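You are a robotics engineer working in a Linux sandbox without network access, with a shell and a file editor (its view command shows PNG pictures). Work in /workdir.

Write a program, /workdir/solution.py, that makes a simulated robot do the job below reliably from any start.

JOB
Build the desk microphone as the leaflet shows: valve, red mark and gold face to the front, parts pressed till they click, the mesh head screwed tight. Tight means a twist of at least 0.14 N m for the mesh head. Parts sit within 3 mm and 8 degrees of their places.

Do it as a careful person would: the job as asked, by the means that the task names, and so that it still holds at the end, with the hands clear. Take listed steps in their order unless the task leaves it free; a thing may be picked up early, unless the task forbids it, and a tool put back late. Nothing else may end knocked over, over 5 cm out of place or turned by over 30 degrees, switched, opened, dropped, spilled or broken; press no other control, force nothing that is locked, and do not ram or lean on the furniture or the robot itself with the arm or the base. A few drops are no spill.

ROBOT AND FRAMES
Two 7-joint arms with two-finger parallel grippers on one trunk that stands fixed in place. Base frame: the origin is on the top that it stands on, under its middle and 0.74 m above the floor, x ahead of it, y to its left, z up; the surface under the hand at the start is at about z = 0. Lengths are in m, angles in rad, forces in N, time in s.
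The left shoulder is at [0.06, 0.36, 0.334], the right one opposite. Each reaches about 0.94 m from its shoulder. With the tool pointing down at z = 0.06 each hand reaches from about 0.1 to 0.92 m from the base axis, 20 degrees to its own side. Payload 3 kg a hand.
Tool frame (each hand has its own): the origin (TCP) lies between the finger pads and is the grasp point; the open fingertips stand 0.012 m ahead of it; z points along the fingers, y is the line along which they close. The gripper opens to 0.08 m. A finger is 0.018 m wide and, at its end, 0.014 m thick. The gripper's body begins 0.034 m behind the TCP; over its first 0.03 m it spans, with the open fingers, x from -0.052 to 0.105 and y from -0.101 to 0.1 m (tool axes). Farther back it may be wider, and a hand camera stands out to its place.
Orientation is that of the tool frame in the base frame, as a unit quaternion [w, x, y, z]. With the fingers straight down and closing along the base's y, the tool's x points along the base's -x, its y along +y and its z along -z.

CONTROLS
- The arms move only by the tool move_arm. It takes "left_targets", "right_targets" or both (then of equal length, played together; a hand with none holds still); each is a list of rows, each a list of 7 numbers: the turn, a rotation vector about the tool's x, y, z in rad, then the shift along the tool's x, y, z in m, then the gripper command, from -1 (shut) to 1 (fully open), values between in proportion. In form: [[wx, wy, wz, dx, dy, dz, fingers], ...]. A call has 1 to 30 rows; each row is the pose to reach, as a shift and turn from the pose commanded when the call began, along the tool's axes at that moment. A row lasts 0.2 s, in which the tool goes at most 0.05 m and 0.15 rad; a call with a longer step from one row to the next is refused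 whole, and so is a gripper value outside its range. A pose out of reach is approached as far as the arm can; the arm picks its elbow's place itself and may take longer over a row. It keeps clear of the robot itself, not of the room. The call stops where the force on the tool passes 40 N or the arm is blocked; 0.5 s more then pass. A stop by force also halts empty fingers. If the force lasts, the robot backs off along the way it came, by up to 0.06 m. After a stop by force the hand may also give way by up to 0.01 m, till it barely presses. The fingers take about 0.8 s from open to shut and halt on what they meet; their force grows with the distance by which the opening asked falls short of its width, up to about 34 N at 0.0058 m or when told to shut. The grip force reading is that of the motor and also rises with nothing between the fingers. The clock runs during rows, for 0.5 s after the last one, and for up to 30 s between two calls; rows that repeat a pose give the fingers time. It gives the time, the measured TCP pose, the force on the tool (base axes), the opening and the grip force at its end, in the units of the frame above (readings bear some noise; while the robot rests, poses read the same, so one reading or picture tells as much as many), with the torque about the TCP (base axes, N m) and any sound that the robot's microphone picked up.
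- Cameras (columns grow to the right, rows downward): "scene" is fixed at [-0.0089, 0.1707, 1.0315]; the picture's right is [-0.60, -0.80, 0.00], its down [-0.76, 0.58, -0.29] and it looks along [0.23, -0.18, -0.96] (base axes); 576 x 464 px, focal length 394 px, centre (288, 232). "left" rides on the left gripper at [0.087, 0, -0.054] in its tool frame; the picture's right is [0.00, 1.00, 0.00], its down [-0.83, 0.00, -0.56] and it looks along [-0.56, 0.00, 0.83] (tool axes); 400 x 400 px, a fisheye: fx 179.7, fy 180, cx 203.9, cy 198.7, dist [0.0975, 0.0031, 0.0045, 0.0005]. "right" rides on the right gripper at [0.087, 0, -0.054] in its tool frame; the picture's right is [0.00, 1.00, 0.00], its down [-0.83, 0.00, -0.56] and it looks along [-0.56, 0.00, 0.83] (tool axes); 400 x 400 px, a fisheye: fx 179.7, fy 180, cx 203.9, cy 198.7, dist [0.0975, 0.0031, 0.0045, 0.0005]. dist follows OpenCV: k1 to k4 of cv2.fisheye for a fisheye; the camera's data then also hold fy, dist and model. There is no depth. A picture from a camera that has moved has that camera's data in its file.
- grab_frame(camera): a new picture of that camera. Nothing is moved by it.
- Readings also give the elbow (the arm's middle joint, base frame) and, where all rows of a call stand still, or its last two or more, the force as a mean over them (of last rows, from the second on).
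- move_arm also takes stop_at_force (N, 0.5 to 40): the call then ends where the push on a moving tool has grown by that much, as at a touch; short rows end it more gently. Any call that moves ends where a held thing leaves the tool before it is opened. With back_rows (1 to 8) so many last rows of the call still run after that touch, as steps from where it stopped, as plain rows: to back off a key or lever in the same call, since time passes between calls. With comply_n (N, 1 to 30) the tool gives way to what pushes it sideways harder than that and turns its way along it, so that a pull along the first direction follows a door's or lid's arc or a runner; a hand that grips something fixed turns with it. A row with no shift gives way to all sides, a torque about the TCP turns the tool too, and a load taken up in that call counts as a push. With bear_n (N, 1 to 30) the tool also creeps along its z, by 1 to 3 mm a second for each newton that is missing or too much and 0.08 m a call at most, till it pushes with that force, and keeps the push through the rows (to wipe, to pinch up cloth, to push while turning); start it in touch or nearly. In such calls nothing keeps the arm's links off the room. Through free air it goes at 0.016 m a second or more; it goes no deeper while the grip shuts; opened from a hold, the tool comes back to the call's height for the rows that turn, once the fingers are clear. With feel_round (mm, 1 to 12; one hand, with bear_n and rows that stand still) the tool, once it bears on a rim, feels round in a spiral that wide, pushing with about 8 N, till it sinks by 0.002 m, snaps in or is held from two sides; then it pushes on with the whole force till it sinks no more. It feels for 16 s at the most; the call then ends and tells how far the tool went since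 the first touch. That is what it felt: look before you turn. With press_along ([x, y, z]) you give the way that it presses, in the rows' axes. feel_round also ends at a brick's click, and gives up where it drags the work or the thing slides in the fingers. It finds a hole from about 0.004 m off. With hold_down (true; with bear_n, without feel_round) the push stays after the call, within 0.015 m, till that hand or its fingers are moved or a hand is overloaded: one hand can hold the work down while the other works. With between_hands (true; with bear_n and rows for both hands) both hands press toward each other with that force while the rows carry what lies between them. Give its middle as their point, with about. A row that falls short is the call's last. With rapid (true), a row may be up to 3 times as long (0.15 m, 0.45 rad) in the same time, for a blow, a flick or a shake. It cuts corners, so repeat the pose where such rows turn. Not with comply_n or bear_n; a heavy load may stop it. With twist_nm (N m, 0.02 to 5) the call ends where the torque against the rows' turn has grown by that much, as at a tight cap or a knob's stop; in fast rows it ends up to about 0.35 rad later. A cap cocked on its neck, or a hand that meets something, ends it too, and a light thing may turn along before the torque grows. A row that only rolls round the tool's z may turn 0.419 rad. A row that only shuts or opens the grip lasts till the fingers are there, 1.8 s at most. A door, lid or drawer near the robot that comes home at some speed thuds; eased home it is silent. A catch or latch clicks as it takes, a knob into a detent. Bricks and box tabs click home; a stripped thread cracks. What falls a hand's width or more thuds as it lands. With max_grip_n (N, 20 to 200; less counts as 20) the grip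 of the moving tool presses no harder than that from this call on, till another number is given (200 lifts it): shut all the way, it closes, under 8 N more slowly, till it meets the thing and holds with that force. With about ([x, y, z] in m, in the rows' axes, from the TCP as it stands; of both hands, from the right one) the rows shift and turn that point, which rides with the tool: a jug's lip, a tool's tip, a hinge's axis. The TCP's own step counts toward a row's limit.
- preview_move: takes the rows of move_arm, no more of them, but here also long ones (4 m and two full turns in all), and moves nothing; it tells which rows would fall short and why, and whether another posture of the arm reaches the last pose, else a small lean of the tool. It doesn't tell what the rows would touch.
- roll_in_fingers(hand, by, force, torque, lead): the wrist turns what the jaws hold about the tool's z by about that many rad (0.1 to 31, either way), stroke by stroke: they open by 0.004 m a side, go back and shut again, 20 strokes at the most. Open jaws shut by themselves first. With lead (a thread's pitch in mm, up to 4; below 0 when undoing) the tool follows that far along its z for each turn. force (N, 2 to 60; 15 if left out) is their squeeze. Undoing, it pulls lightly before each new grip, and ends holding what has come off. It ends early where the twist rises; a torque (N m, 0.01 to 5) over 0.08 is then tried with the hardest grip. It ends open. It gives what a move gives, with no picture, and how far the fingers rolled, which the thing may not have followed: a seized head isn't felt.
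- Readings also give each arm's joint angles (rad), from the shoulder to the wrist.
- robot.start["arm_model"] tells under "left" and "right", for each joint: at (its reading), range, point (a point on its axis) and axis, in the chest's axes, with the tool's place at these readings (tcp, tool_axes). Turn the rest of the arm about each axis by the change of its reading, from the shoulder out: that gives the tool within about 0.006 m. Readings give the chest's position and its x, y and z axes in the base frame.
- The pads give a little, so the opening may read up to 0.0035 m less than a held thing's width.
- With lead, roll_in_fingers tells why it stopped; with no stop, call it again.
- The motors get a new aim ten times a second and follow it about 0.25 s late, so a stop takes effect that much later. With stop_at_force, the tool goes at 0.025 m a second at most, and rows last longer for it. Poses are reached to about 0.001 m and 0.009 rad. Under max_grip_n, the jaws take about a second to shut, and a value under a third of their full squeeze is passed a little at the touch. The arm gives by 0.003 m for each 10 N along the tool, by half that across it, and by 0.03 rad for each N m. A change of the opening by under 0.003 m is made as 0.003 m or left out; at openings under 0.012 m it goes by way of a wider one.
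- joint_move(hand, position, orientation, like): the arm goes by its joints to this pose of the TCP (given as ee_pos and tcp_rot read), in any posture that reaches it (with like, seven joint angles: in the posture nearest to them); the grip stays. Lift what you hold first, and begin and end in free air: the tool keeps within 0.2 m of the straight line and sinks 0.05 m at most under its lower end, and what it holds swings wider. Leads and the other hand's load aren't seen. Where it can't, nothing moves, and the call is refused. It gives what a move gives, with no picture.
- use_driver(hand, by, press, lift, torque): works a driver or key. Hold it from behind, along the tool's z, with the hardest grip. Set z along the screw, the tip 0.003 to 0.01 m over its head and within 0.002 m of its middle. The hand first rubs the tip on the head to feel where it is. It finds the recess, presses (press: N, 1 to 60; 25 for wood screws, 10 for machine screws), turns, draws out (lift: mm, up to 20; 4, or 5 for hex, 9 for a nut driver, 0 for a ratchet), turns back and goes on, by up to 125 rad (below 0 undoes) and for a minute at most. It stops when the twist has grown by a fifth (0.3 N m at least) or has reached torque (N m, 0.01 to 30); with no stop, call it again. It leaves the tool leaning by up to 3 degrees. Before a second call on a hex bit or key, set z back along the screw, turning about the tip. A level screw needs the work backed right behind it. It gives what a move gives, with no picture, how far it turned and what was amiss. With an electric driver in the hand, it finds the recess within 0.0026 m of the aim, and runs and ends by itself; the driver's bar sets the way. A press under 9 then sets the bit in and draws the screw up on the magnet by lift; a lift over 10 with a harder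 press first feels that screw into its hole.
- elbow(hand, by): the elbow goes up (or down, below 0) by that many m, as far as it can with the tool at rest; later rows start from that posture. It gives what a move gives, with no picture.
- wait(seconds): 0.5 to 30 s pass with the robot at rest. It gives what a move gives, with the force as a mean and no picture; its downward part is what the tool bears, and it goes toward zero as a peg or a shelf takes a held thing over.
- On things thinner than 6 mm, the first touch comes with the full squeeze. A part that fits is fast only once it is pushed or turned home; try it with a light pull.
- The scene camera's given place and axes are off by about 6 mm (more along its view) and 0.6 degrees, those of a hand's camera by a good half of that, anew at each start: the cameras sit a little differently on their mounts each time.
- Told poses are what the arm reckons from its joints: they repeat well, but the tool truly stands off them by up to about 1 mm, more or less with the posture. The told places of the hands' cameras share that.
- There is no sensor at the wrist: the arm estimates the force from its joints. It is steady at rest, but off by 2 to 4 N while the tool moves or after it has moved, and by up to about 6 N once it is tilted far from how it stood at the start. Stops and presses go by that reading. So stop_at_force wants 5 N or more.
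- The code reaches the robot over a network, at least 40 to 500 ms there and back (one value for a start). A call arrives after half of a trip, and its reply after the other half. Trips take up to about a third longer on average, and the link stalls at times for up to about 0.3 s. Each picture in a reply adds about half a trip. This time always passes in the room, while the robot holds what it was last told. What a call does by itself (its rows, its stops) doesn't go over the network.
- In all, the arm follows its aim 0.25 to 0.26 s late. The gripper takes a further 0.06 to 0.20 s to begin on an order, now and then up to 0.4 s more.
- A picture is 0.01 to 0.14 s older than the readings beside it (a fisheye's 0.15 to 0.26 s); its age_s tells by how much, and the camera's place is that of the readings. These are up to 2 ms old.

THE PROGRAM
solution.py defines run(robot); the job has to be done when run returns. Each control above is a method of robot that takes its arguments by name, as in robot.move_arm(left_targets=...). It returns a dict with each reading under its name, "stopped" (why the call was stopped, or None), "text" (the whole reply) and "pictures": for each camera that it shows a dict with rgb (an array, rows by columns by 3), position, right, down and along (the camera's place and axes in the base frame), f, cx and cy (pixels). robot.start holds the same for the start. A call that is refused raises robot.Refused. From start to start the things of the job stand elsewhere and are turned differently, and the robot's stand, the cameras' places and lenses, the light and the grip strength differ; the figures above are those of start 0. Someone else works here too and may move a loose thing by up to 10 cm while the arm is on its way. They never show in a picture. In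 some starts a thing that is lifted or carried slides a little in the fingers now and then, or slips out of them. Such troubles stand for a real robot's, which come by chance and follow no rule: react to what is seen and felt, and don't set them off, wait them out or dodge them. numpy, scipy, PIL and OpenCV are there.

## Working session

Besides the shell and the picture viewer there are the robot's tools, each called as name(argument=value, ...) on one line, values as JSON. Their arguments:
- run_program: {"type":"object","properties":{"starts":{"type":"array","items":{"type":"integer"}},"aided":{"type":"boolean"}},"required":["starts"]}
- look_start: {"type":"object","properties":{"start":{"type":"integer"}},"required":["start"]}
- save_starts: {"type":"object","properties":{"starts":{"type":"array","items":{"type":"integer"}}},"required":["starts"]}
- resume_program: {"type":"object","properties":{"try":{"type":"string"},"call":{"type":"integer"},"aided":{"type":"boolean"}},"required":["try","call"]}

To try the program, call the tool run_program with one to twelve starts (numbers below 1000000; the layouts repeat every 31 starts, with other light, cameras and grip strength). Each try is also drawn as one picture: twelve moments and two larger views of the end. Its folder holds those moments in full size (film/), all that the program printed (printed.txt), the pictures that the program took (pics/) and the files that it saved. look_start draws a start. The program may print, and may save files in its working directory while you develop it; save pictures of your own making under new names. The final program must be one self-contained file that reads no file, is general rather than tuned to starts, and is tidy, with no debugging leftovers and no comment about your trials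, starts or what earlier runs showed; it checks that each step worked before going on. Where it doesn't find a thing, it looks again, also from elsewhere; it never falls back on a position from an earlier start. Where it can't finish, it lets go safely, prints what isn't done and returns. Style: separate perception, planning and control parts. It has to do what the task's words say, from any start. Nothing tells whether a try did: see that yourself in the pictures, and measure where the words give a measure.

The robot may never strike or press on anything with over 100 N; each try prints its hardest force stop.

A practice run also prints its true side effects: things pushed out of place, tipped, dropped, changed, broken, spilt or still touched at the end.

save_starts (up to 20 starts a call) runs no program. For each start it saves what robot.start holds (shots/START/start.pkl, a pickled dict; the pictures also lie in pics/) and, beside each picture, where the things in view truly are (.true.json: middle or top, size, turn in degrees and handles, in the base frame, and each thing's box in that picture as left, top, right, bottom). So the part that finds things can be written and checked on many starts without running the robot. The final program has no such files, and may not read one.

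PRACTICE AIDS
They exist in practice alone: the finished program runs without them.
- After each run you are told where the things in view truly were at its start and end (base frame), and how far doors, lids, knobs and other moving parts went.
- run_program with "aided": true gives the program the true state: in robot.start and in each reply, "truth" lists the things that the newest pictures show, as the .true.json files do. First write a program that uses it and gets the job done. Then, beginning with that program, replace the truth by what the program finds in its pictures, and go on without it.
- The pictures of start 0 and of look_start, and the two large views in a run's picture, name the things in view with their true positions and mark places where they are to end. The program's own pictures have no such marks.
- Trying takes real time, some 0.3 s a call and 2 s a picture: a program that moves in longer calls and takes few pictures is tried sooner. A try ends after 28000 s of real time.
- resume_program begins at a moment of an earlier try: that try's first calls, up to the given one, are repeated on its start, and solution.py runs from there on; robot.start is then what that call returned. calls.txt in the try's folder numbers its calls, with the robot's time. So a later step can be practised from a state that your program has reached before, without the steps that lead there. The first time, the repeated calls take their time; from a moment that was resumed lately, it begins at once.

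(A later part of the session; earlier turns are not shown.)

```bash
cd /workdir; cat src/4_planning.py
```

```text
# ======================================================================================
# Planning
# ======================================================================================

# The right arm as (offset, rise, twist) for each joint; the left arm is its mirror image.
LINKS = ((0, 0.333, 0), (0, 0, -90), (0, 0.316, 90), (0.0825, 0, 90),
         (-0.0825, 0.384, -90), (0, 0, 90), (0.088, 0, 90))
JOINT_SIGNS = np.array([1, 1, 1, -1, 1, -1, 1])
JOINT_ZEROS = np.array([0, 0, 0, 0, 0, math.pi, math.pi / 4])
JOINT_RANGES = np.array([(-2.862, 2.862), (-1.728, 1.728), (-2.862, 2.862), (0.105, 3.037),
                         (-2.862, 2.862), (-0.576, 3.124), (-3.648, 2.077)])
JOINT_RESERVE = 0.1
ARM_BASE = pose((0.06, -0.36, 0.001))
FLANGE_TO_TOOL = pose((0, 0, 0.207), (0, 0, 0.75 * math.pi))
MIRROR = np.diag([1.0, -1.0, 1.0, 1.0])
TOOL = 8  # index of the tool among an arm's frames

# Balls (x, y, z, radius) that fill each link, in its frame.
LINK_BALLS = (
    ((0, 0, 50, 72), (-80, 0, 40, 70), (0, 0, 100, 62)),
    ((0, -70, 0, 60), (0, -30, 0, 60), (0, -20, -60, 60), (0, 0, -120, 58), (0, 0, -170, 56)),
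    ((0, 0, 30, 60), (0, 0, 70, 60), (0, -60, 20, 60), (0, -120, 0, 58), (0, -170, 0, 56)),
    ((0, 0, -60, 55), (0, 0, -100, 57), (40, 20, -30, 55), (82, 60, 0, 52), (82, 20, 0, 55)),
    ((0, 0, 20, 55), (0, 0, 60, 52), (-40, 30, 20, 55), (-82, 95, 0, 57), (-82, 60, 0, 55)),
    ((0, 40, 0, 50), (0, 80, 0, 50), (0, 0, -220, 57), (0, 40, -180, 45), (0, 70, -140, 35),
     (0, 85, -100, 33), (0, 90, -60, 35)),
    ((0, 0, 10, 50), (45, 0, 0, 45), (88, 35, 0, 47), (88, -10, 0, 47)),
    ((0, 0, 75, 46), (30, 30, 80, 25), (50, 50, 85, 20)),
)
GRIPPER_BALLS = (
    [(x, y, -46, 12) for x in (-9, 9) for y in range(-90, 91, 18)]
    + [(0, y, -76, 25) for y in (-77, -55, 55, 77)] + [(0, y, -80, 30) for y in (-26, 0, 26)]
    + [(x, y, -92, 16) for x in (-7, 7) for y in (-88, -66, 66, 88)]
    + [(-41, y, z, 12) for y in (-11, 11) for z in (-50, -68)]
    + [(88, 0, -58, 20), (62, 0, -72, 8), (44, 0, -79, 8)]
)

REST_POSTURE = np.array([0.6, -0.35, -0.6, 1.55, 0.0, 1.7, 0.0])  # high above the bench
EASY_POSTURE = np.array([0.9, 0.0, 0.0, 2.3, 0.0, 0.8, 0.0])
POSTURE_WEIGHTS = np.array([0.5, 0.5, 0.7, 0.1, 0.7, 0.2, 0.15])
AMPLE = 0.02  # more slack than this is no better
FAR = 0.04


def other_hand(hand):
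    return HANDS[1 - HANDS.index(hand)]


def link_pose(index, angle):
    offset, rise, twist = LINKS[index]
    ct, st = math.cos(math.radians(twist)), math.sin(math.radians(twist))
    c, s, one = np.cos(angle), np.sin(angle), np.ones_like(angle)
    rows = ((c, -s, 0 * one, offset * one), (s * ct, c * ct, -st * one, -rise * st * one),
            (s * st, c * st, ct * one, rise * ct * one), (0 * one, 0 * one, 0 * one, one))
    return np.stack([np.stack(row, -1) for row in rows], -2)


def arm_frames(hand, joints):
    """Poses of the base, the seven links and the tool, for one posture or many."""
    angles = np.asarray(joints) * JOINT_SIGNS + JOINT_ZEROS
    frames = [np.broadcast_to(ARM_BASE, angles.shape[:-1] + (4, 4))]
    for index in range(7):
        frames.append(frames[-1] @ link_pose(index, angles[..., index]))
    frames = np.stack(frames + [frames[-1] @ FLANGE_TO_TOOL], -3)
    if hand == "left":
        frames = MIRROR @ frames
        frames[..., TOOL, :, :] = frames[..., TOOL, :, :] @ MIRROR
    return frames


def postures(hand, tool, step=0.12):
    """Postures that reach a tool pose, on four branches for each angle of the last joint.

    The order is the same for every pose; rows that are out of reach hold NaN.
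    """
    tool = MIRROR @ tool @ MIRROR if hand == "left" else tool
    low, high = JOINT_RANGES[:, 0] + JOINT_RESERVE, JOINT_RANGES[:, 1] - JOINT_RESERVE
    q7 = np.arange(low[6] + 0.01, high[6], step) + JOINT_ZEROS[6]
    wrist = tool @ inverse(FLANGE_TO_TOOL) @ inverse(link_pose(6, q7))
    shoulder = ARM_BASE[:3, 3] + UP * LINKS[0][1]
    span = np.einsum("nji,nj->ni", wrist[:, :3, :3], shoulder - wrist[:, :3, 3])
    bend, upper, fore = LINKS[3][0], LINKS[2][1], LINKS[4][1]
    first, second = math.hypot(upper, bend), math.hypot(fore, bend)
    found = []
    with np.errstate(invalid="ignore"):
        q4 = (-math.atan2(bend, upper) - math.atan2(bend, fore)
              - np.arccos((length(span) ** 2 - first ** 2 - second ** 2) / (2 * first * second)))
        across = bend - bend * np.cos(q4) - upper * np.sin(q4)
        along = bend * np.sin(q4) - upper * np.cos(q4) - fore
        roll = np.arcsin(span[:, 2] / across)
        for q5 in (roll, math.pi - roll):
            q6 = np.arctan2(along, across * np.cos(q5)) - np.arctan2(span[:, 1], span[:, 0])
            lower = link_pose(3, q4) @ link_pose(4, q5) @ link_pose(5, q6)
            turn = wrist[:, :3, :3] @ lower[:, :3, :3].transpose(0, 2, 1)
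            for sign in (1, -1):
                q1 = np.arctan2(sign * turn[:, 1, 2], sign * turn[:, 0, 2])
                q3 = np.arctan2(sign * turn[:, 2, 1], -sign * turn[:, 2, 0])
                found.append(np.stack([q1, sign * np.arccos(turn[:, 2, 2]), q3, q4, q5, q6, q7], 1))
    middle = JOINT_RANGES.mean(1)
    joints = middle + wrapped((np.vstack(found) - JOINT_ZEROS) * JOINT_SIGNS - middle)
    joints[~((joints > low) & (joints < high)).all(1)] = np.nan
    return joints


def tool_balls(gap):
    """Balls (in metres) that fill the gripper, opened by gap."""
    side = gap / 2 / MM
    fingers = [(x, sign * (side + out), z, radius) for sign in (1, -1) for x, out, z, radius in
               ((-2, 7, 5, 7), (2, 7, 5, 7), (0, 8, -7, 9), (0, 14, -20, 11), (0, 14, -31, 12))]
    return np.array(GRIPPER_BALLS + fingers) * MM


def filling_balls(body):
    """Balls that fill a body's solids roughly, in the axes that its pose is given in."""
    balls = []
    for solid in body.solids:
        half = solid.extent
        radius = max(min(half), 3 * MM)
        steps = [np.linspace(-1, 1, math.ceil(max(h - radius, 0) / radius * 1.5) + 1) * max(h - radius, 0)
                 for h in half]
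        centres = np.stack(np.meshgrid(*steps), -1).reshape(-1, 3)
        centres = centres[solid.distance(carried(solid.pose, centres)) < -0.8 * min(min(half), radius)]
        balls.append(np.column_stack([carried(body.pose @ solid.pose, centres), np.full(len(centres), radius)]))
    return np.vstack(balls)


ARM_BALLS = np.array([ball for balls in LINK_BALLS for ball in balls]) * MM
BALL_LINKS = np.array([link for link, balls in enumerate(LINK_BALLS) for _ in balls])


def arm_centres(frames):
    local = np.column_stack([ARM_BALLS[:, :3], np.ones(len(ARM_BALLS))])
    return np.einsum("...kij,kj->...ki", frames[..., BALL_LINKS, :3, :], local)


def gap_between(centres, radii, other_centres, other_radii):
    """The least distance between two sets of balls, for each posture."""
    other_centres = np.broadcast_to(other_centres, centres.shape[:-2] + other_centres.shape[-2:])
    square = ((centres ** 2).sum(-1)[..., None] + (other_centres ** 2).sum(-1)[..., None, :]
              - 2 * centres @ np.swapaxes(other_centres, -1, -2))
    return (np.sqrt(np.maximum(square, 0)) - radii[:, None] - other_radii).min((-1, -2))


class Space:
    """What one arm has to keep clear of. Slack is the distance left beyond the safety margins."""

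    def __init__(self, hand, obstacles, other_joints, gap, load=None, barred=()):
        self.hand, self.obstacles = hand, obstacles
        self.barred = barred  # tool poses that the robot would not go to
        self.bounds = np.array([body.bounds() for body in obstacles])
        self.tool = tool_balls(gap)
        self.load = np.zeros((0, 4)) if load is None else filling_balls(load)
        frames = arm_frames(other_hand(hand), other_joints)
        other_tool = tool_balls(0.08)[::3]
        self.other_centres = np.vstack([arm_centres(frames), carried(frames[TOOL], other_tool[:, :3])])
        self.other_radii = np.concatenate([ARM_BALLS[:, 3], other_tool[:, 3] + 0.01])

    def distance(self, centres, radii):
        """The balls' least distance from the obstacles, for each posture; far ones are left out."""
        least = np.full(centres.shape[:-2], FAR)
        low, high = (centres - radii[:, None]).min((0, 1)), (centres + radii[:, None]).max((0, 1))
        near = length(np.maximum(np.maximum(self.bounds[:, 0] - high, low - self.bounds[:, 1]), 0)) < FAR
        for index in np.flatnonzero(near):
            least = np.minimum(least, (self.obstacles[index].distance(centres) - radii).min(-1))
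        return least

    def tool_slack(self, tools):
        """Slack of the gripper and its load alone, for tool poses."""
        balls = np.vstack([self.tool, self.load])
        centres = np.einsum("nij,kj->nki", tools[:, :3, :3], balls[:, :3]) + tools[:, None, :3, 3]
        radii, body, own = balls[:, 3], slice(len(GRIPPER_BALLS)), slice(len(self.tool))
        return np.min([self.distance(centres, radii) - 0.003,
                       (centres[:, body, 2] - radii[body]).min(-1) - 0.004,
                       20 * (centres[:, own, 2] - radii[own]).min(-1),
                       (MAST.distance(centres) - radii).min(-1) - 0.004,
                       (MAST_BRACKET.distance(centres) - radii).min(-1) + 0.001,
                       (ARM_GUARDS.distance(centres[:, own]) - radii[own]).min(-1) - 0.002], 0)

    def bars(self, tool):
        return any(np.less(apart(tool, barred), (0.03, 0.12)).all() for barred in self.barred)

    def arm_slack(self, joints):
        """Slack of the links against the room, and of the whole arm against the robot."""
        frames = arm_frames(self.hand, joints)
        centres, radii = arm_centres(frames), ARM_BALLS[:, 3]
        tools, balls = frames[:, TOOL], np.vstack([self.tool, self.load])
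        gripper = np.einsum("nij,kj->nki", tools[:, :3, :3], balls[:, :3]) + tools[:, None, :3, 3]
        moving, outer, inner, fore = BALL_LINKS >= 3, BALL_LINKS >= 5, BALL_LINKS <= 2, BALL_LINKS == 5
        return np.min([
            self.distance(centres[:, moving], radii[moving]) - 0.015,
            (centres[:, moving, 2] - radii[moving]).min(-1) - 0.02,
            (MAST.distance(centres[:, moving]) - radii[moving]).min(-1) - 0.008,
            (MAST_BRACKET.distance(centres[:, moving]) - radii[moving]).min(-1) - 0.004,
            (ARM_GUARDS.distance(centres[:, outer]) - radii[outer]).min(-1) - 0.002,
            gap_between(centres[:, moving], radii[moving], self.other_centres, self.other_radii) - 0.012,
            gap_between(gripper, balls[:, 3], self.other_centres, self.other_radii) - 0.012,
            gap_between(centres[:, outer], radii[outer], centres[:, inner], radii[inner]) - 0.012,
            gap_between(gripper, balls[:, 3], centres[:, inner], radii[inner]) - 0.012,
            gap_between(gripper, balls[:, 3], centres[:, fore], radii[fore]) - 0.002], 0)

    def slack(self, joints):
        joints = np.atleast_2d(joints)
        tools = arm_frames(self.hand, joints)[:, TOOL]
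        slack = np.minimum(self.arm_slack(joints), self.tool_slack(tools))
        balls = np.vstack([self.tool, self.load])
        lowest = (tools[:, 2, :3] @ balls[:, :3].T + tools[:, 2, 3:] - balls[:, 3]).min(-1)
        return np.minimum(slack, lowest - 0.01)

    def stroke(self, tools, near=None):
        """The best posture to begin a straight move through tool poses: (cost, slack, posture)."""
        joints = np.stack([postures(self.hand, tool) for tool in tools])
        smooth = np.abs(np.diff(joints, axis=0)).max((0, 2), initial=0) < 0.5
        joints = joints[:, smooth & ~np.isnan(joints).any((0, 2))]
        if not joints.shape[1]:
            return math.inf, -math.inf, None
        slack = self.arm_slack(joints.reshape(-1, 7)).reshape(joints.shape[:2]).min(0)
        reserve = np.minimum(joints - JOINT_RANGES[:, 0], JOINT_RANGES[:, 1] - joints).min((0, 2))
        cost = (slack_cost(slack) + 0.25 * np.abs(joints[0] - EASY_POSTURE) @ POSTURE_WEIGHTS
                + 2 * np.maximum(0.35 - reserve, 0))
        if near is not None:
            cost += 0.1 * np.abs(joints[0] - near).sum(1)
        best = cost.argmin()
        return cost[best], slack[best], joints[0, best]

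    def passable(self, start, goal, least):
        count = max(2, math.ceil(np.abs(goal - start).max() / 0.03))
        line = start + np.linspace(0, 1, count + 1)[:, None] * (goal - start)
        from_ends = np.minimum(np.abs(line - start).max(1), np.abs(line - goal).max(1))
        return bool((self.slack(line) >= least + np.minimum(0.04 * from_ends, 0.008)).all())

    def route(self, start, goal):
        """Postures that lead from start to goal by straight joint moves, or None."""
        if self.slack(start)[0] < -0.006:
            return self.route_from_above(start, goal)
        least = min(0.0, *self.slack([start, goal])) - 0.001
        if self.passable(start, goal, least):
            return [goal]
        random = np.random.default_rng(0)
        trees = [[(start, None)], [(goal, None)]]
        low, high = JOINT_RANGES[:, 0] + JOINT_RESERVE, JOINT_RANGES[:, 1] - JOINT_RESERVE
        for attempt in range(400):
            grown, facing = trees[attempt % 2], trees[1 - attempt % 2]
            if attempt < 16:
                root = grown[0][0]
                aim = self.nearest(raised(arm_frames(self.hand, root)[TOOL], 0.04 * (1 + attempt // 2)), root)
            else:
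                aim = grown[random.integers(len(grown))][0] + random.normal(0, random.uniform(0.1, 0.6), 7)
            if aim is None or self.slack(aim := np.clip(aim, low, high))[0] < 0.005:
                continue
            parent = min(grown, key=lambda node: length(node[0] - aim))
            if not self.passable(parent[0], aim, least):
                continue
            grown.append((aim, parent))
            for partner in sorted(facing, key=lambda node: length(node[0] - aim))[:2]:
                if self.passable(aim, partner[0], least):
                    ends = (grown[-1], partner) if attempt % 2 == 0 else (partner, grown[-1])
                    return self.shortened(lineage(ends[0])[::-1] + lineage(ends[1]), least)[1:]
        return None

    def route_from_above(self, start, goal):
        """A route that first rises straight out of what may stand around the tool."""
        tool, rise = arm_frames(self.hand, start)[TOOL], [start]
        for height in np.arange(0.02, 0.25, 0.02):
            if (posture := self.nearest(raised(tool, height), rise[-1])) is None:
                break
            rise.append(posture)
            if self.slack(posture)[0] >= 0:
                onward = self.route(posture, goal)
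                return onward and rise[1:] + onward
        return None

    def nearest(self, tool, joints):
        """The posture nearest to joints that reaches a tool pose, or None."""
        options = postures(self.hand, tool, 0.04)
        options = options[~np.isnan(options).any(1)]
        return options[length(options - joints).argmin()] if len(options) else None

    def shortened(self, path, least):
        short = [0]
        while short[-1] < len(path) - 1:
            here = short[-1]
            short.append(next((k for k in range(len(path) - 1, here + 1, -1)
                               if self.passable(path[here], path[k], least)), here + 1))
        return [path[k] for k in short]


def lineage(node):
    return [node[0]] + (lineage(node[1]) if node[1] else [])


def slack_cost(slack):
    return 2 * (np.maximum(AMPLE - slack, 0) / AMPLE) ** 2 + 3 * np.maximum(1 - slack / MM, 0)


def direct_legs(hand, start, goal):
    """Splits a straight joint move into legs on which the tool stays near its own straight line."""
    share = np.linspace(0, 1, 13)[:, None]
    track = arm_frames(hand, start + share * (goal - start))[:, TOOL, :3, 3]
    bow = length(track - track[0] - share * (track[-1] - track[0])).max()
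    sag = min(track[0, 2], track[-1, 2]) - track[:, 2].min()
    if bow < 0.12 and sag < 0.03:
        return [goal]
    middle = (start + goal) / 2
    return direct_legs(hand, start, middle) + direct_legs(hand, middle, goal)


def tool_pose(position, yaw, pitch=0.0):
    """Fingers down, the camera trailing the heading yaw; pitch swings the fingers toward that heading."""
    return pose(position, (0, 0, yaw)) @ pose(turn=(0, math.pi - pitch, 0))


def look_pose(target, distance, heading, tilt, ahead):
    """The tool pose from which the camera sees a target. Angles are in degrees.

    The line of sight has that heading and that tilt from straight down; it lies ahead of the fingers' direction.
    """
    heading, tilt, ahead = np.radians([heading, tilt, ahead])
    tool = tool_pose((0, 0, 0), heading, tilt - ahead)
    sight = tool_pose((0, 0, 0), heading, tilt)[:3, 2]
    return pose(target - distance * sight - carried(tool, CAMERA[:3, 3])) @ tool


PITCHES = np.radians([0, 10, -10, 20, -20, 25, 30, -30, -40, 40, -50, -55])
LOOK_HEIGHT = 0.105     # at this height the fingers pass over every loose part
HOVER = 0.025           # how far a carried part stays above what takes it
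PARKING_SPOTS = [np.array([x, y]) for x in np.arange(0.18, 0.41, 0.02) for y in np.arange(-0.22, 0.25, 0.02)]


@dataclass
class Stroke:
    """A straight way down: from a posture at some height to the tool pose low."""
    low: np.ndarray
    height: float
    posture: np.ndarray = None
    cost: float = math.inf
    slack: float = -math.inf


def pick_opening(hold):
    return min(0.08, (hold.width + 16) * MM)


def release_opening(hold):
    return min(0.08, (hold.width + 10) * MM)


def grip_pose(hold, heading, pitch):
    """The tool in the part's frame. A leaning finger is drawn back, so that its tip stays where it was."""
    dip = max(12 * math.cos(pitch) + 9 * abs(math.sin(pitch)) - 12, 0)
    back = pose(np.array([-6 * math.sin(pitch) - hold.setback, 0, dip]) * MM)
    return pose(np.array(hold.point) * MM, (0, 0, math.radians(heading))) @ back @ tool_pose((0, 0, 0), 0, pitch)


def best_stroke(space, low, height, near=None, least=-0.003):
    tools = np.array([raised(low, height * share) for share in (1, 0.66, 0.33, 0)])
    tool_slack = space.tool_slack(tools).min()
    if tool_slack < least or space.bars(low):
        return Stroke(low, height)
    cost, arm_slack, posture = space.stroke(tools[[0, 3]] if height < 0.1 else tools, near)
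    if arm_slack < least:
        return Stroke(low, height)
    return Stroke(low, height, posture, cost + float(slack_cost(tool_slack)), min(tool_slack, arm_slack))


def cheapest(options):
    return min(options, key=lambda option: option.cost)


@dataclass
class Transfer:
    """How a hand takes a part and where it sets it down."""
    hand: str = None
    hold: Hold = None
    take: Stroke = None
    target: np.ndarray = None
    cost: float = math.inf


def plan_transfer(part, hold, source, targets, spaces):
    """The best way to take a part at source and set it at one of the targets, given two spaces for each hand."""
    best = Transfer()
    for pitch, (source_space, target_space) in itertools.product(PITCHES, spaces):
        if (lean_cost := 3 * pitch ** 2) >= best.cost:
            continue
        grips = [grip_pose(hold, heading, pitch) for heading in hold.headings]
        rise = max(0.05, LOOK_HEIGHT - (source @ grips[0])[2, 3])
        takes = [best_stroke(source_space, source @ grip, rise) for grip in grips]
        for target in targets:
            if cheapest(takes).cost + lean_cost >= best.cost:
                break
            sets = [best_stroke(target_space, target @ grip, part.entry * MM + HOVER) for grip in grips]
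            for take, set_down in zip(takes, sets) if part.keyed else itertools.product(takes, sets):
                if (cost := take.cost + set_down.cost + lean_cost) < best.cost:
                    cost += 0.08 * np.abs(take.posture - set_down.posture).sum()
                    best = cheapest([best, Transfer(source_space.hand, hold, take, target, cost)])
    return best


def righted(thing, spots, lean):
    """Poses of a fallen part in which it all but stands on a spot, and drops upright when let go."""
    rim = pose((thing.rest[2, 3], 0, 0))
    tipped = rim @ pose(turn=(0, lean, 0)) @ inverse(rim) @ inverse(thing.rest)
    return [standing(*spot, yaw) @ tipped for spot in spots for yaw in np.radians(np.arange(0, 360, 30))]


def plan_setting(part, held, target, space, near):
    """The best way down to target for a part that sits in the tool's frame at held."""
    yaws = [0] if part.keyed else np.radians(ANY_SIDE)
    return cheapest(best_stroke(space, target @ standing(0, 0, yaw) @ inverse(held), part.entry * MM + HOVER,
                                near, least=-0.005) for yaw in yaws)


def probe_offsets(part):
    """Where to try a part that meets a rim, in its own axes: the board only has little play along its width."""
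    if part is BOARD:
        along = sorted(np.arange(-5, 6) * 0.8, key=abs)
        return [np.array([x, y]) * MM for x, count in ((0, 11), (1.5, 7), (-1.5, 7)) for y in along[:count]]
    rings = [(radius, angle) for radius, step in ((0, 360), (1, 60), (2, 45)) for angle in range(0, 360, step)]
    return [carried(standing(0, 0, math.radians(angle)), np.array([radius * MM, 0, 0]))[:2] for radius, angle in rings]


def parking_spots(obstacles, count):
    """The places on the bench that have the most room around them."""
    points = np.column_stack([PARKING_SPOTS, np.full(len(PARKING_SPOTS), 0.01)])
    room = np.min([body.distance(points) for body in [*obstacles, MAST, ARM_GUARDS]], 0)
    spots = []
    for index in np.argsort(-room):
        if room[index] > 0.05 and all(length(points[index, :2] - spot) > 0.05 for spot in spots):
            spots.append(points[index, :2])
    return spots[:count]


@dataclass
class Sweep:
    """A way down with the tool upright, and how far the last joint may turn the tool on from there."""
    hand: str = None
    stroke: Stroke = None
    span: float = 0.0
    cost: float = math.inf


def spun(hand, joints, angle):
    """The posture with the tool turned about its z by the last joint alone."""
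    return joints + np.eye(7)[6] * (angle if hand == "right" else -angle)


def plan_sweep(space, point, front):
    """The best posture for turning something at a point, with the camera near the heading front."""
    angles, best = np.arange(17) * 0.1, Sweep()
    low, high = JOINT_RANGES[6] + (JOINT_RESERVE, -JOINT_RESERVE)
    for turn in np.radians(np.arange(-180, 180, 15)):
        stroke = best_stroke(space, tool_pose(point, front + turn), 0.045)
        if stroke.posture is None:
            continue
        joints = np.array([spun(space.hand, space.nearest(stroke.low, stroke.posture), angle) for angle in angles])
        free = (low < joints[:, 6]) & (joints[:, 6] < high) & (space.slack(joints) > -0.001)
        span = 0.1 * (np.argmin([*free, False]) - 1)
        if span >= 0.9:
            best = cheapest([best, Sweep(space.hand, stroke, span, stroke.cost + 0.5 * abs(turn) - 2 * span)])
    return best
```

```bash
cd /workdir; cat src/5_control.py; sed -n 1,330p src/6_job.py
```

```text
# ======================================================================================
# Control
# ======================================================================================

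REFUSED = "the robot refused the move"
FELL_SHORT = "the pose is out of reach"
GRIP_STIFFNESS = 34 / 0.0058  # N for each metre by which the opening asked falls short of the thing's width
ARM_GIVE = np.array([0.15, 0.15, 0.3]) * MM  # for each newton on the tool, along its axes


class Trouble(Exception):
    """A step went wrong in a way that calls for a fresh look and another try."""


class Defect(Exception):
    """The work is faulty in a way that another try would not mend."""


def brief(stopped):
    """The gist of the robot's words on why it stopped."""
    return stopped.split(": ", 1)[-1].split(";")[0]


class Rig:
    """The robot and its latest readings."""

    def __init__(self, robot):
        self.robot, self.readings = robot, robot.start
        self.latched = 0  # latches heard to take, less those heard to come loose
        self.arms = {hand: Arm(self, hand) for hand in HANDS}

    def call(self, control, **arguments):
        self.readings = getattr(self.robot, control)(**arguments)
        self.listen(self.readings)
        return self.readings

    def listen(self, reply):
        sounds = str(reply.get("heard", ""))
        self.latched += sounds.count("snap") - sounds.count("pop")

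    def picture(self, camera):
        self.call("wait", seconds=0.5)
        reply = self.robot.grab_frame(camera=camera)
        self.listen(reply)
        return {**reply["pictures"][camera], "camera": camera}


class Arm:
    """One arm. aim is the tool pose last commanded, which the robot holds to within its friction."""

    def __init__(self, rig, hand):
        self.rig, self.hand = rig, hand
        self.aim, self.opening = self.tool, self.gap
        self.mount = np.eye(4)  # takes the camera's told pose to its true one
        self.load = None        # the held body, in the tool's frame
        self.gripped = None     # the same, as it sat when the fingers closed
        self.barred = []        # tool poses that the robot would not go to

    def reading(self, name):
        return self.rig.readings[f"{self.hand}_{name}"]

    @property
    def tool(self):
        w, x, y, z = self.reading("tcp_rot")
        return pose(self.reading("ee_pos"), Rotation.from_quat([x, y, z, w]).as_rotvec())

    @property
    def joints(self):
        return np.array(self.reading("joint angles"))

    @property
    def gap(self):
        return self.reading("finger_gap")

    @property
    def force(self):
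        return np.array(self.reading("wrist_force"))

    def row(self, tool):
        change = inverse(self.aim) @ tool
        fingers = min(1.0, max(-1.0, self.opening / 0.04 - 1))
        return [*map(float, turn_of(change)), *map(float, change[:3, 3]), float(fingers)]

    def play(self, tools, **options):
        """Runs one call through tool poses on a straight line. Returns why it stopped, or None."""
        reply = self.rig.call("move_arm", **{f"{self.hand}_targets": [self.row(t) for t in tools]}, **options)
        stopped = reply["stopped"] or (FELL_SHORT if f"{self.hand} hand out of reach" in reply["text"] else None)
        if not stopped:
            self.aim = tools[-1]
        elif "on the row's line" in stopped:
            way = (tools[-1] - self.aim)[:3, 3]
            self.aim = between(self.aim, tools[-1], (self.tool - self.aim)[:3, 3] @ way / (way @ way + 1e-12))
        else:
            self.aim = self.tool
        return stopped

    def move(self, goal, speed, **options):
        """Moves the tool straight to a pose. Returns why it stopped, or None."""
        shift, turn = apart(goal, self.aim)
        count = max(1, math.ceil(shift / (0.2 * speed)), math.ceil(turn / 0.06))
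        tools = [between(self.aim, goal, k / count) for k in range(1, count + 1)]
        for first in range(0, count, 30):
            if stopped := self.play(tools[first:first + 30], **options):
                if stopped == FELL_SHORT:
                    self.barred.append(goal)
                return stopped
        return None

    def rise(self, height, speed=0.08, **options):
        return self.move(raised(self.aim, height), speed, **options)

    def settle(self, goal, speed, **options):
        """Moves to a pose and makes up for what the tool then still stands off it."""
        stopped = self.move(goal, speed, **options)
        error = (self.tool - goal)[:3, 3]
        if not stopped and length(error) > 0.5 * MM:
            self.aim = pose(0.8 * error) @ goal
            stopped = self.move(goal, speed)
        return stopped

    def fingers(self, opening, rows=1, **options):
        self.opening = opening
        return self.play([self.aim] * rows, **options)

    def push(self, force):
        """Presses straight down harder by a force, and gives way to what clearly pushes sideways."""
        aside, axes = self.force[:2], self.aim[:3, :3]
        change = np.append(unit(aside) * max(length(aside) - 2, 0), -force)
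        return self.move(pose(axes @ (ARM_GIVE * (change @ axes))) @ self.aim, 0.01)

    def ease(self):
        """Takes the aim back to where the tool stands, so that it presses no more."""
        return self.move(pose((self.tool - self.aim)[:3, 3]) @ self.aim, 0.02)

    def swing(self, joints, tool=None):
        """Moves by the joints to a posture, or to a tool pose near it. Returns why it stopped, or None."""
        tool = arm_frames(self.hand, joints)[TOOL] if tool is None else tool
        x, y, z, w = Rotation.from_matrix(tool[:3, :3]).as_quat().tolist()
        try:
            reply = self.rig.call("joint_move", hand=self.hand, position=tool[:3, 3].tolist(),
                                  orientation=[w, x, y, z], like=np.asarray(joints).tolist())
        except self.rig.robot.Refused:
            note('refused', hand=self.hand, start=self.joints, goal=joints, other=self.rig.arms[other_hand(self.hand)].joints)  #DEV
            return REFUSED
        self.aim = self.tool if reply["stopped"] else tool
        return reply["stopped"]

    def follow(self, path):
        """Moves through postures. Returns why it stopped, or None."""
        for goal in path:
            for leg in direct_legs(self.hand, self.joints, goal):
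                stopped = self.swing(leg)
                if stopped == REFUSED:
                    steps = np.linspace(self.joints, leg, 5)[1:]
                    stopped = next(filter(None, map(self.swing, steps)), None)
                if stopped:
                    return stopped
        return None

    def look(self):
        """A fresh view from this hand's camera."""
        picture = self.rig.picture(self.hand)
        return View(picture, self.mount, [Body(gripper_solids(self.gap), self.tool), *ROBOT_BODY])
# ======================================================================================
# The job
# ======================================================================================

LOOSE_PARTS = [part for part in STEPS if not part.slot]
MOVABLE = [FOOT, *LOOSE_PARTS, *FALLEN]

# Stand-ins for what has not been found yet.
UNSEEN_PARTS = Body([Block(250, -50, 0, 85, 440, 880)])
UNSEEN_LEAFLET = Body([Block(560, 0, 0, 266, 380, 1200)])
UNSEEN_RACK = Body([Block(315, -400, 0, 180, 60, 220), *(solid.moved(standing(0.315, -0.255)) for solid in ROOM)])


class Bench:
    """What is known of the things on the bench."""

    def __init__(self):
        self.places = {}        # of the things that stand on the bench or in the rack
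        self.fitted = {}        # poses of the parts on the microphone, in the foot's frame
        self.last_seen = {}     # for things whose place is lost: near where to look first
        self.fell = set()       # parts that may have fallen over
        self.latches = 0        # how many should be heard to hold, with the parts fitted so far
        self.held = None
        self.foot_moved = False

    def find(self, thing, place):
        self.places[thing] = place
        self.last_seen.pop(thing.itself, None)
        self.foot_moved &= thing is not FOOT

    def lose(self, thing):
        """Notes that a thing is no longer where it stood."""
        self.last_seen[thing.itself] = self.places[thing][:3, 3]
        if thing is FOOT:
            self.foot_moved = True
        else:
            del self.places[thing]

    def place(self, thing):
        return self.places[FOOT] @ self.fitted[thing] if thing in self.fitted else self.places[thing]

    def seat(self, part):
        return self.places[FOOT] @ pose(np.array(part.seat) * MM)

    def shape(self, thing):
        """The thing as it now looks: the foot comes with the parts on it."""
        if thing is not FOOT:
            return thing
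        return replace(FOOT, solids=FOOT.solids + [solid.moved(place) for part, place in self.fitted.items()
                                                   for solid in part.solids])

    def missing(self):
        known = [thing.itself for thing in (*self.places, *self.fitted, self.held) if thing]
        return [FOOT] * self.foot_moved + [part for part in STEPS if part not in known]

    def lying(self, part):
        """The part's fallen form if it lies on its side, else None."""
        return next((thing for thing in FALLEN if thing.part is part and thing in self.places), None)

    def bodies(self, *without):
        left_out = (*without, *self.fitted) if FOOT in without else without
        return [thing.at(self.place(thing)) for thing in (*self.places, *self.fitted) if thing not in left_out]

    def surroundings(self, *without):
        room = Body(ROOM, self.places[RACK]) if RACK in self.places else UNSEEN_RACK
        return self.bodies(*without) + [Body([solid], room.pose) for solid in room.solids]

    def obstacles(self, *without):
        bodies = self.surroundings(*without)
        if LEAFLET not in self.places:
            bodies.append(UNSEEN_LEAFLET)
        if self.missing():
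            bodies.append(UNSEEN_PARTS)
        if SCREEN in self.places and len(self.fitted) < STEPS.index(SCREEN):
            bodies.append(Body(SCREEN_BERTH, self.places[SCREEN]))
        if self.foot_moved:
            top = self.shape(FOOT).at(np.eye(4)).bounds()[1][2]
            bodies.append(Body([Round(0, 0, 0, top / MM, 160)], self.places[FOOT]))
        return bodies


class Pilot:
    """Takes the arms about, clear of everything on the bench."""

    SLIDE_ROOM = 15 * MM

    def __init__(self, rig, bench):
        self.arms, self.bench = rig.arms, bench

    def space(self, arm):
        """The arm's room as things stand. A held part gets room below it, in case it slides."""
        other, load = self.arms[other_hand(arm.hand)], arm.load
        if load:
            load = Body(load.solids + [solid.moved(pose(-UP * self.SLIDE_ROOM)) for solid in load.solids], load.pose)
        return Space(arm.hand, self.bench.obstacles(), other.joints, arm.opening, load, arm.barred)

    def free_space(self, arm, gap, *without):
        """The room of the bare arm once it has the bench to itself."""
        return Space(arm.hand, self.bench.obstacles(*without), REST_POSTURE, gap, barred=arm.barred)

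    def travel(self, arm, posture):
        path = self.space(arm).route(arm.joints, posture)
        path = fake_drop(self, arm, path)  #DEV
        stopped = arm.follow(path) if path else REFUSED
        if stopped:
            raise Trouble(f"the {arm.hand} arm did not get through: {brief(stopped)}")

    def rest(self, arm):
        if np.abs(arm.joints - REST_POSTURE).max() > 0.1:
            self.travel(arm, REST_POSTURE)

    def take_turn(self, arm):
        """Clears the bench for one arm."""
        self.rest(self.arms[other_hand(arm.hand)])

    def approach(self, arm, stroke):
        """Goes to the top of a stroke. One that cannot be got to is barred for later plans."""
        self.take_turn(arm)
        try:
            self.travel(arm, stroke.posture)
        except Trouble as trouble:
            if REFUSED in str(trouble):
                arm.barred.append(stroke.low)
            raise

    def reach(self, arm, tool):
        """Goes to a tool pose if it is clear. Returns whether it got there."""
        stroke = best_stroke(self.space(arm), tool, 0, arm.joints, least=0)
        if stroke.posture is None:
            return False
        try:
            self.travel(arm, stroke.posture)
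        except Trouble as trouble:
            log('TROUBLE', trouble)  #DEV
            return False
        return True


class Scout:
    """Finds the things with the hands' cameras and keeps the bench's record of them true."""

    OVERVIEWS = ({"right": (0.24, -0.22), "left": (0.24, 0.18)}, {"right": (0.27, -0.32), "left": (0.27, 0.02)})
    CALIBRATION_LOOKS = ((0.19, 0, 25, 20), (0.19, 70, 25, 25), (0.17, 140, 20, 15), (0.23, 70, 10, 5),
                         (0.17, -30, 35, 30), (0.2, 105, 15, 15), (0.2, 35, 30, 10), (0.22, -60, 20, 20))
    SEARCH_SPOTS = [np.array([x, y, 0.02]) for x in (0.16, 0.34) for y in (0.22, -0.04, -0.3)]
    ACROSS_RACK = (0, 15, -15, 180, 165, -165)  # headings from which the flat parts show their faces

    def __init__(self, pilot):
        self.pilot, self.arms, self.bench = pilot, pilot.arms, pilot.bench

    def survey(self):
        """Measures both cameras and finds everything."""
        overviews = self.find_landmarks()
        views = [view for arm in self.arms.values() for view in self.calibrate(arm)]
        views += [View(view.picture, arm.mount, view.blockers) for arm, view in overviews]
        rack = filled_rack(self.bench.places[RACK])
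        if view := self.peek(carried(rack.pose, UP * 0.03), headings=self.ACROSS_RACK):
            views.append(view)
            rack.pose = fit_along_rack(view, rack).pose
        found = fit(nearest_views(views, rack), rack, freedom(3 * MM, 1 * MM, yaw=0.003))
        log('rack', rack.pose, found.pose, found.support)  #DEV
        self.note_rack(found.pose)
        self.locate_missing(views)

    def note_rack(self, place):
        self.bench.places[RACK] = place
        self.bench.places.update({part: in_slot(part, place) for part in STEPS if part.slot})

    def find_landmarks(self):
        """Finds the foot, the leaflet and the rack from high above the bench. Returns the arms' views."""
        overviews = []
        for spots in self.OVERVIEWS:
            for hand, spot in spots.items():
                if self.pilot.reach(arm := self.arms[hand], tool_pose((*spot, 0.31), 0)):
                    overviews.append((arm, arm.look()))
            views = [view for _, view in overviews]
            foot, rack = search(views, [FOOT], ROBOT_BODY).get(FOOT), search_rack(views)
            leaflets = colour_peaks(views, LEAFLET, ROBOT_BODY, 1)
            log('landmarks', *[x for f in (foot, rack) if f for x in (f.pose, f.support)], *(leaflets[0] if leaflets else ()))  #DEV
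            if foot and rack and leaflets and min(foot.support, rack.support) > 0.4:
                self.bench.places.update({FOOT: foot.pose, LEAFLET: leaflets[0][1]})
                self.note_rack(rack.pose)
                return overviews
        raise Trouble("the foot, the rack or the leaflet is not to be seen")

    def calibrate(self, arm):
        """Measures how a hand's camera sits on its mount, from looks at the foot. Returns those views."""
        self.pilot.take_turn(arm)
        foot, views, pads = self.bench.places[FOOT], [], []
        side = -1 if arm.hand == "left" else 1
        for distance, heading, tilt, ahead in self.CALIBRATION_LOOKS:
            tool = look_pose(carried(foot, UP * 0.028), distance, side * heading, tilt, ahead)
            if len(views) < 5 and self.pilot.reach(arm, tool):
                views.append(arm.look())
                pads.append(Body(finger_pads(arm.gap), arm.tool))
        found = fit_mount(views, foot, pads) if len(views) >= 4 else None
        if found: log('calibrated', arm.hand, arm.mount @ found.mount, 'foot', found.pose, found.support, len(views))  #DEV
        if not found or found.support < 0.72:
            raise Trouble(f"the {arm.hand} camera's views of the foot do not agree")
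        arm.mount, self.bench.places[FOOT] = arm.mount @ found.mount, found.pose
        return [view.remounted(found.mount) for view in views]

    def peek(self, target, earlier=(), headings=range(0, 360, 45), arms=()):
        """A slanting view of a point, away from where the earlier views were taken; None if out of reach."""
        in_the_way = [body for body in ROBOT_BODY + self.bench.bodies() if body.distance(target) > 0.015]
        options = []
        for arm in arms or [arm for arm in self.arms.values() if arm.load] or self.arms.values():
            space = Space(arm.hand, self.bench.obstacles(), REST_POSTURE, arm.opening, arm.load)
            for distance, heading, (tilt, ahead) in itertools.product((0.2, 0.28, 0.4), headings, ((25, 20), (40, 25))):
                tool = look_pose(target, distance, heading, tilt, ahead)
                eye = carried(tool, CAMERA[:3, 3])
                if any(body.hides(target[None], eye, 0.005)[0] for body in in_the_way):
                    continue
                stroke = best_stroke(space, tool, 0, arm.joints, least=0)
                repeats = sum(length(view.eye - eye) < 0.08 for view in earlier)
                if stroke.posture is not None:
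                    options.append((stroke.cost + 2 * repeats + 20 * distance - tilt / 20, arm, tool))
        for _, arm, tool in sorted(options, key=lambda option: option[0])[:3]:
            self.pilot.take_turn(arm)
            if self.pilot.reach(arm, tool):
                return self.look(arm)
        return None

    def look(self, arm):
        """A view that knows what the held part hides."""
        view = arm.look()
        return view.behind([Body(arm.load.solids, arm.tool @ arm.load.pose)]) if arm.load else view

    def search(self, things, views):
        """Looks for things all over the bench and notes the places that are sure. Returns the doubtful places."""
        shapes = {self.bench.shape(thing): thing for thing in things}
        shapes.update({thing: thing for thing in FALLEN if thing.part in things and thing.part in self.bench.fell})
        views = [view.behind(self.bench.bodies(*things)) for view in views]
        doubtful = []
        for shape, found in search(views, shapes, ROBOT_BODY + self.bench.surroundings(*things)).items():
            log('search', shape.name, found.pose, found.support, found.colour, found.close)  #DEV
            views_needed = 0 if shapes[shape] is FOOT else 2 if shape.itself in self.bench.fell else 1
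            if (found.support >= 0.6 and found.close >= views_needed
                    or found.support >= 0.4 and found.merit >= 0.62 and found.close >= 3):
                self.bench.find(shapes[shape], found.pose)
            elif found.merit >= 0.42:
                doubtful.append(carried(found.pose, UP * 0.03))
        return doubtful

    def locate_missing(self, views=()):
        """Finds every thing whose place is not known: looks closer at doubtful places, then all over the bench."""
        views, visited = list(views), []
        hints = [np.append(self.bench.last_seen[thing][:2], 0.02)
                 for thing in self.bench.missing() if thing in self.bench.last_seen]
        spots = hints + sorted(self.SEARCH_SPOTS, key=lambda spot: sum(length(spot - hint) for hint in hints))
        while self.bench.missing():
            doubtful = self.search(self.bench.missing(), views) if views else []
            targets = [spot for spot in doubtful if sum(length(spot - other) < 0.03 for other in visited) < 3]
            if not targets and self.bench.missing():
                if not spots:
                    self.start_afresh()
                targets = [spots.pop(0)]
            for target in targets:
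                visited.append(target)
                if view := self.peek(target, views):
                    views.append(view)
                    self.drop_moved(view)

    def start_afresh(self):
        """A thing that is nowhere to be seen may have been taken for another one, so all are to be found anew."""
        names = ", ".join(thing.name for thing in self.bench.missing())
        self.bench.fell.update(self.bench.missing())
        for thing in LOOSE_PARTS + FALLEN:
            if thing in self.bench.places:
                self.bench.lose(thing)
        raise Trouble(f"not to be seen: {names}")

    def drop_moved(self, view, target=None):
        """Refines the target's place and forgets those of things near by that have left them. Returns these things."""
        moved = []
        for thing, place in self.bench.places.items():
            if thing not in MOVABLE or thing is not target and length(place[:3, 3] - view.eye) > 0.3:
                continue
            clear = view.behind(self.bench.bodies(thing) + [part.at(self.bench.place(part))
                                                            for part in self.bench.fitted if thing is FOOT])
            found = fit_near(clear, thing, place)
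            in_sight = found.count >= 20 and clear.sees(carried(place, UP[None] * thing.levels[-1] * MM))[0]
            if thing is target or found.support < 0.3 and in_sight: log('   check', thing.name, found.pose, found.support, found.count)  #DEV
            if thing is target and found.support >= (0.45 if thing is FOOT else 0.33):
                self.bench.places[thing] = best_turn([clear], thing, found.pose) if thing is PLATE else found.pose
            elif thing is target and found.count >= 12 or in_sight and found.support < 0.2:
                moved.append(thing)
        for thing in moved:
            self.bench.lose(thing)
        return [thing.itself for thing in moved]

    def check_things(self, view, target=None):
        """Refines the target's place. Trouble if it or a thing near by has been moved."""
        if moved := self.drop_moved(view, target):
            self.search(moved, [view])
            raise Trouble("no longer in its place: " + ", ".join(thing.name for thing in moved))

    def see_standing(self, arm, part):
        """Where a part stands that is about to be taken, by a fresh look."""
        view = arm.look()
        note('standing', part=part.name, hand=arm.hand, mount=arm.mount, place=self.bench.places[part])  #DEV
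        self.check_things(view, part)
        place = self.bench.places[part]
        if not part.slot:
            return place
        found = fit_racked(view.behind(self.bench.bodies(part)), part, upright(place))
        log('   racked', found.pose, found.support, found.count)  #DEV
        if found.support < 0.3:
            raise Trouble(f"the {part.name} is not in the rack")
        tipped = lean_of(found.pose) > 2 * part.lean + 0.03
        self.bench.places[part] = found.pose if tipped else upright(found.pose, 6 * MM)
        return self.bench.places[part]

    def see_face(self, arm, part):
        """Measures a flat part's place along the rack, which the hand cannot see once it stands over the part."""
        place = self.bench.places[part]
        target = carried(place, UP * part.levels[0] * MM)
        if view := self.peek(target, headings=self.ACROSS_RACK, arms=[arm]):
            found = fit_along_rack(view.behind(self.bench.bodies(part)), part.at(place @ pose(turn=(0, part.lean, 0))))
            log('   face', found.pose, found.support, found.count, view.eye * 1000)  #DEV
            if found.support >= 0.5:
                self.bench.places[part] = pose((found.pose - place)[:3, 3]) @ place

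    def see_load(self, arm, view, margin):
        """Notes where the held part sits in the fingers. Returns whether that is about where it was gripped.

        A slide counts as seen if it suits the view better by the margin.
        """
        part = self.bench.held
        note('load', part=part.name, hand=arm.hand, mount=arm.mount, held=arm.load.pose)  #DEV
```

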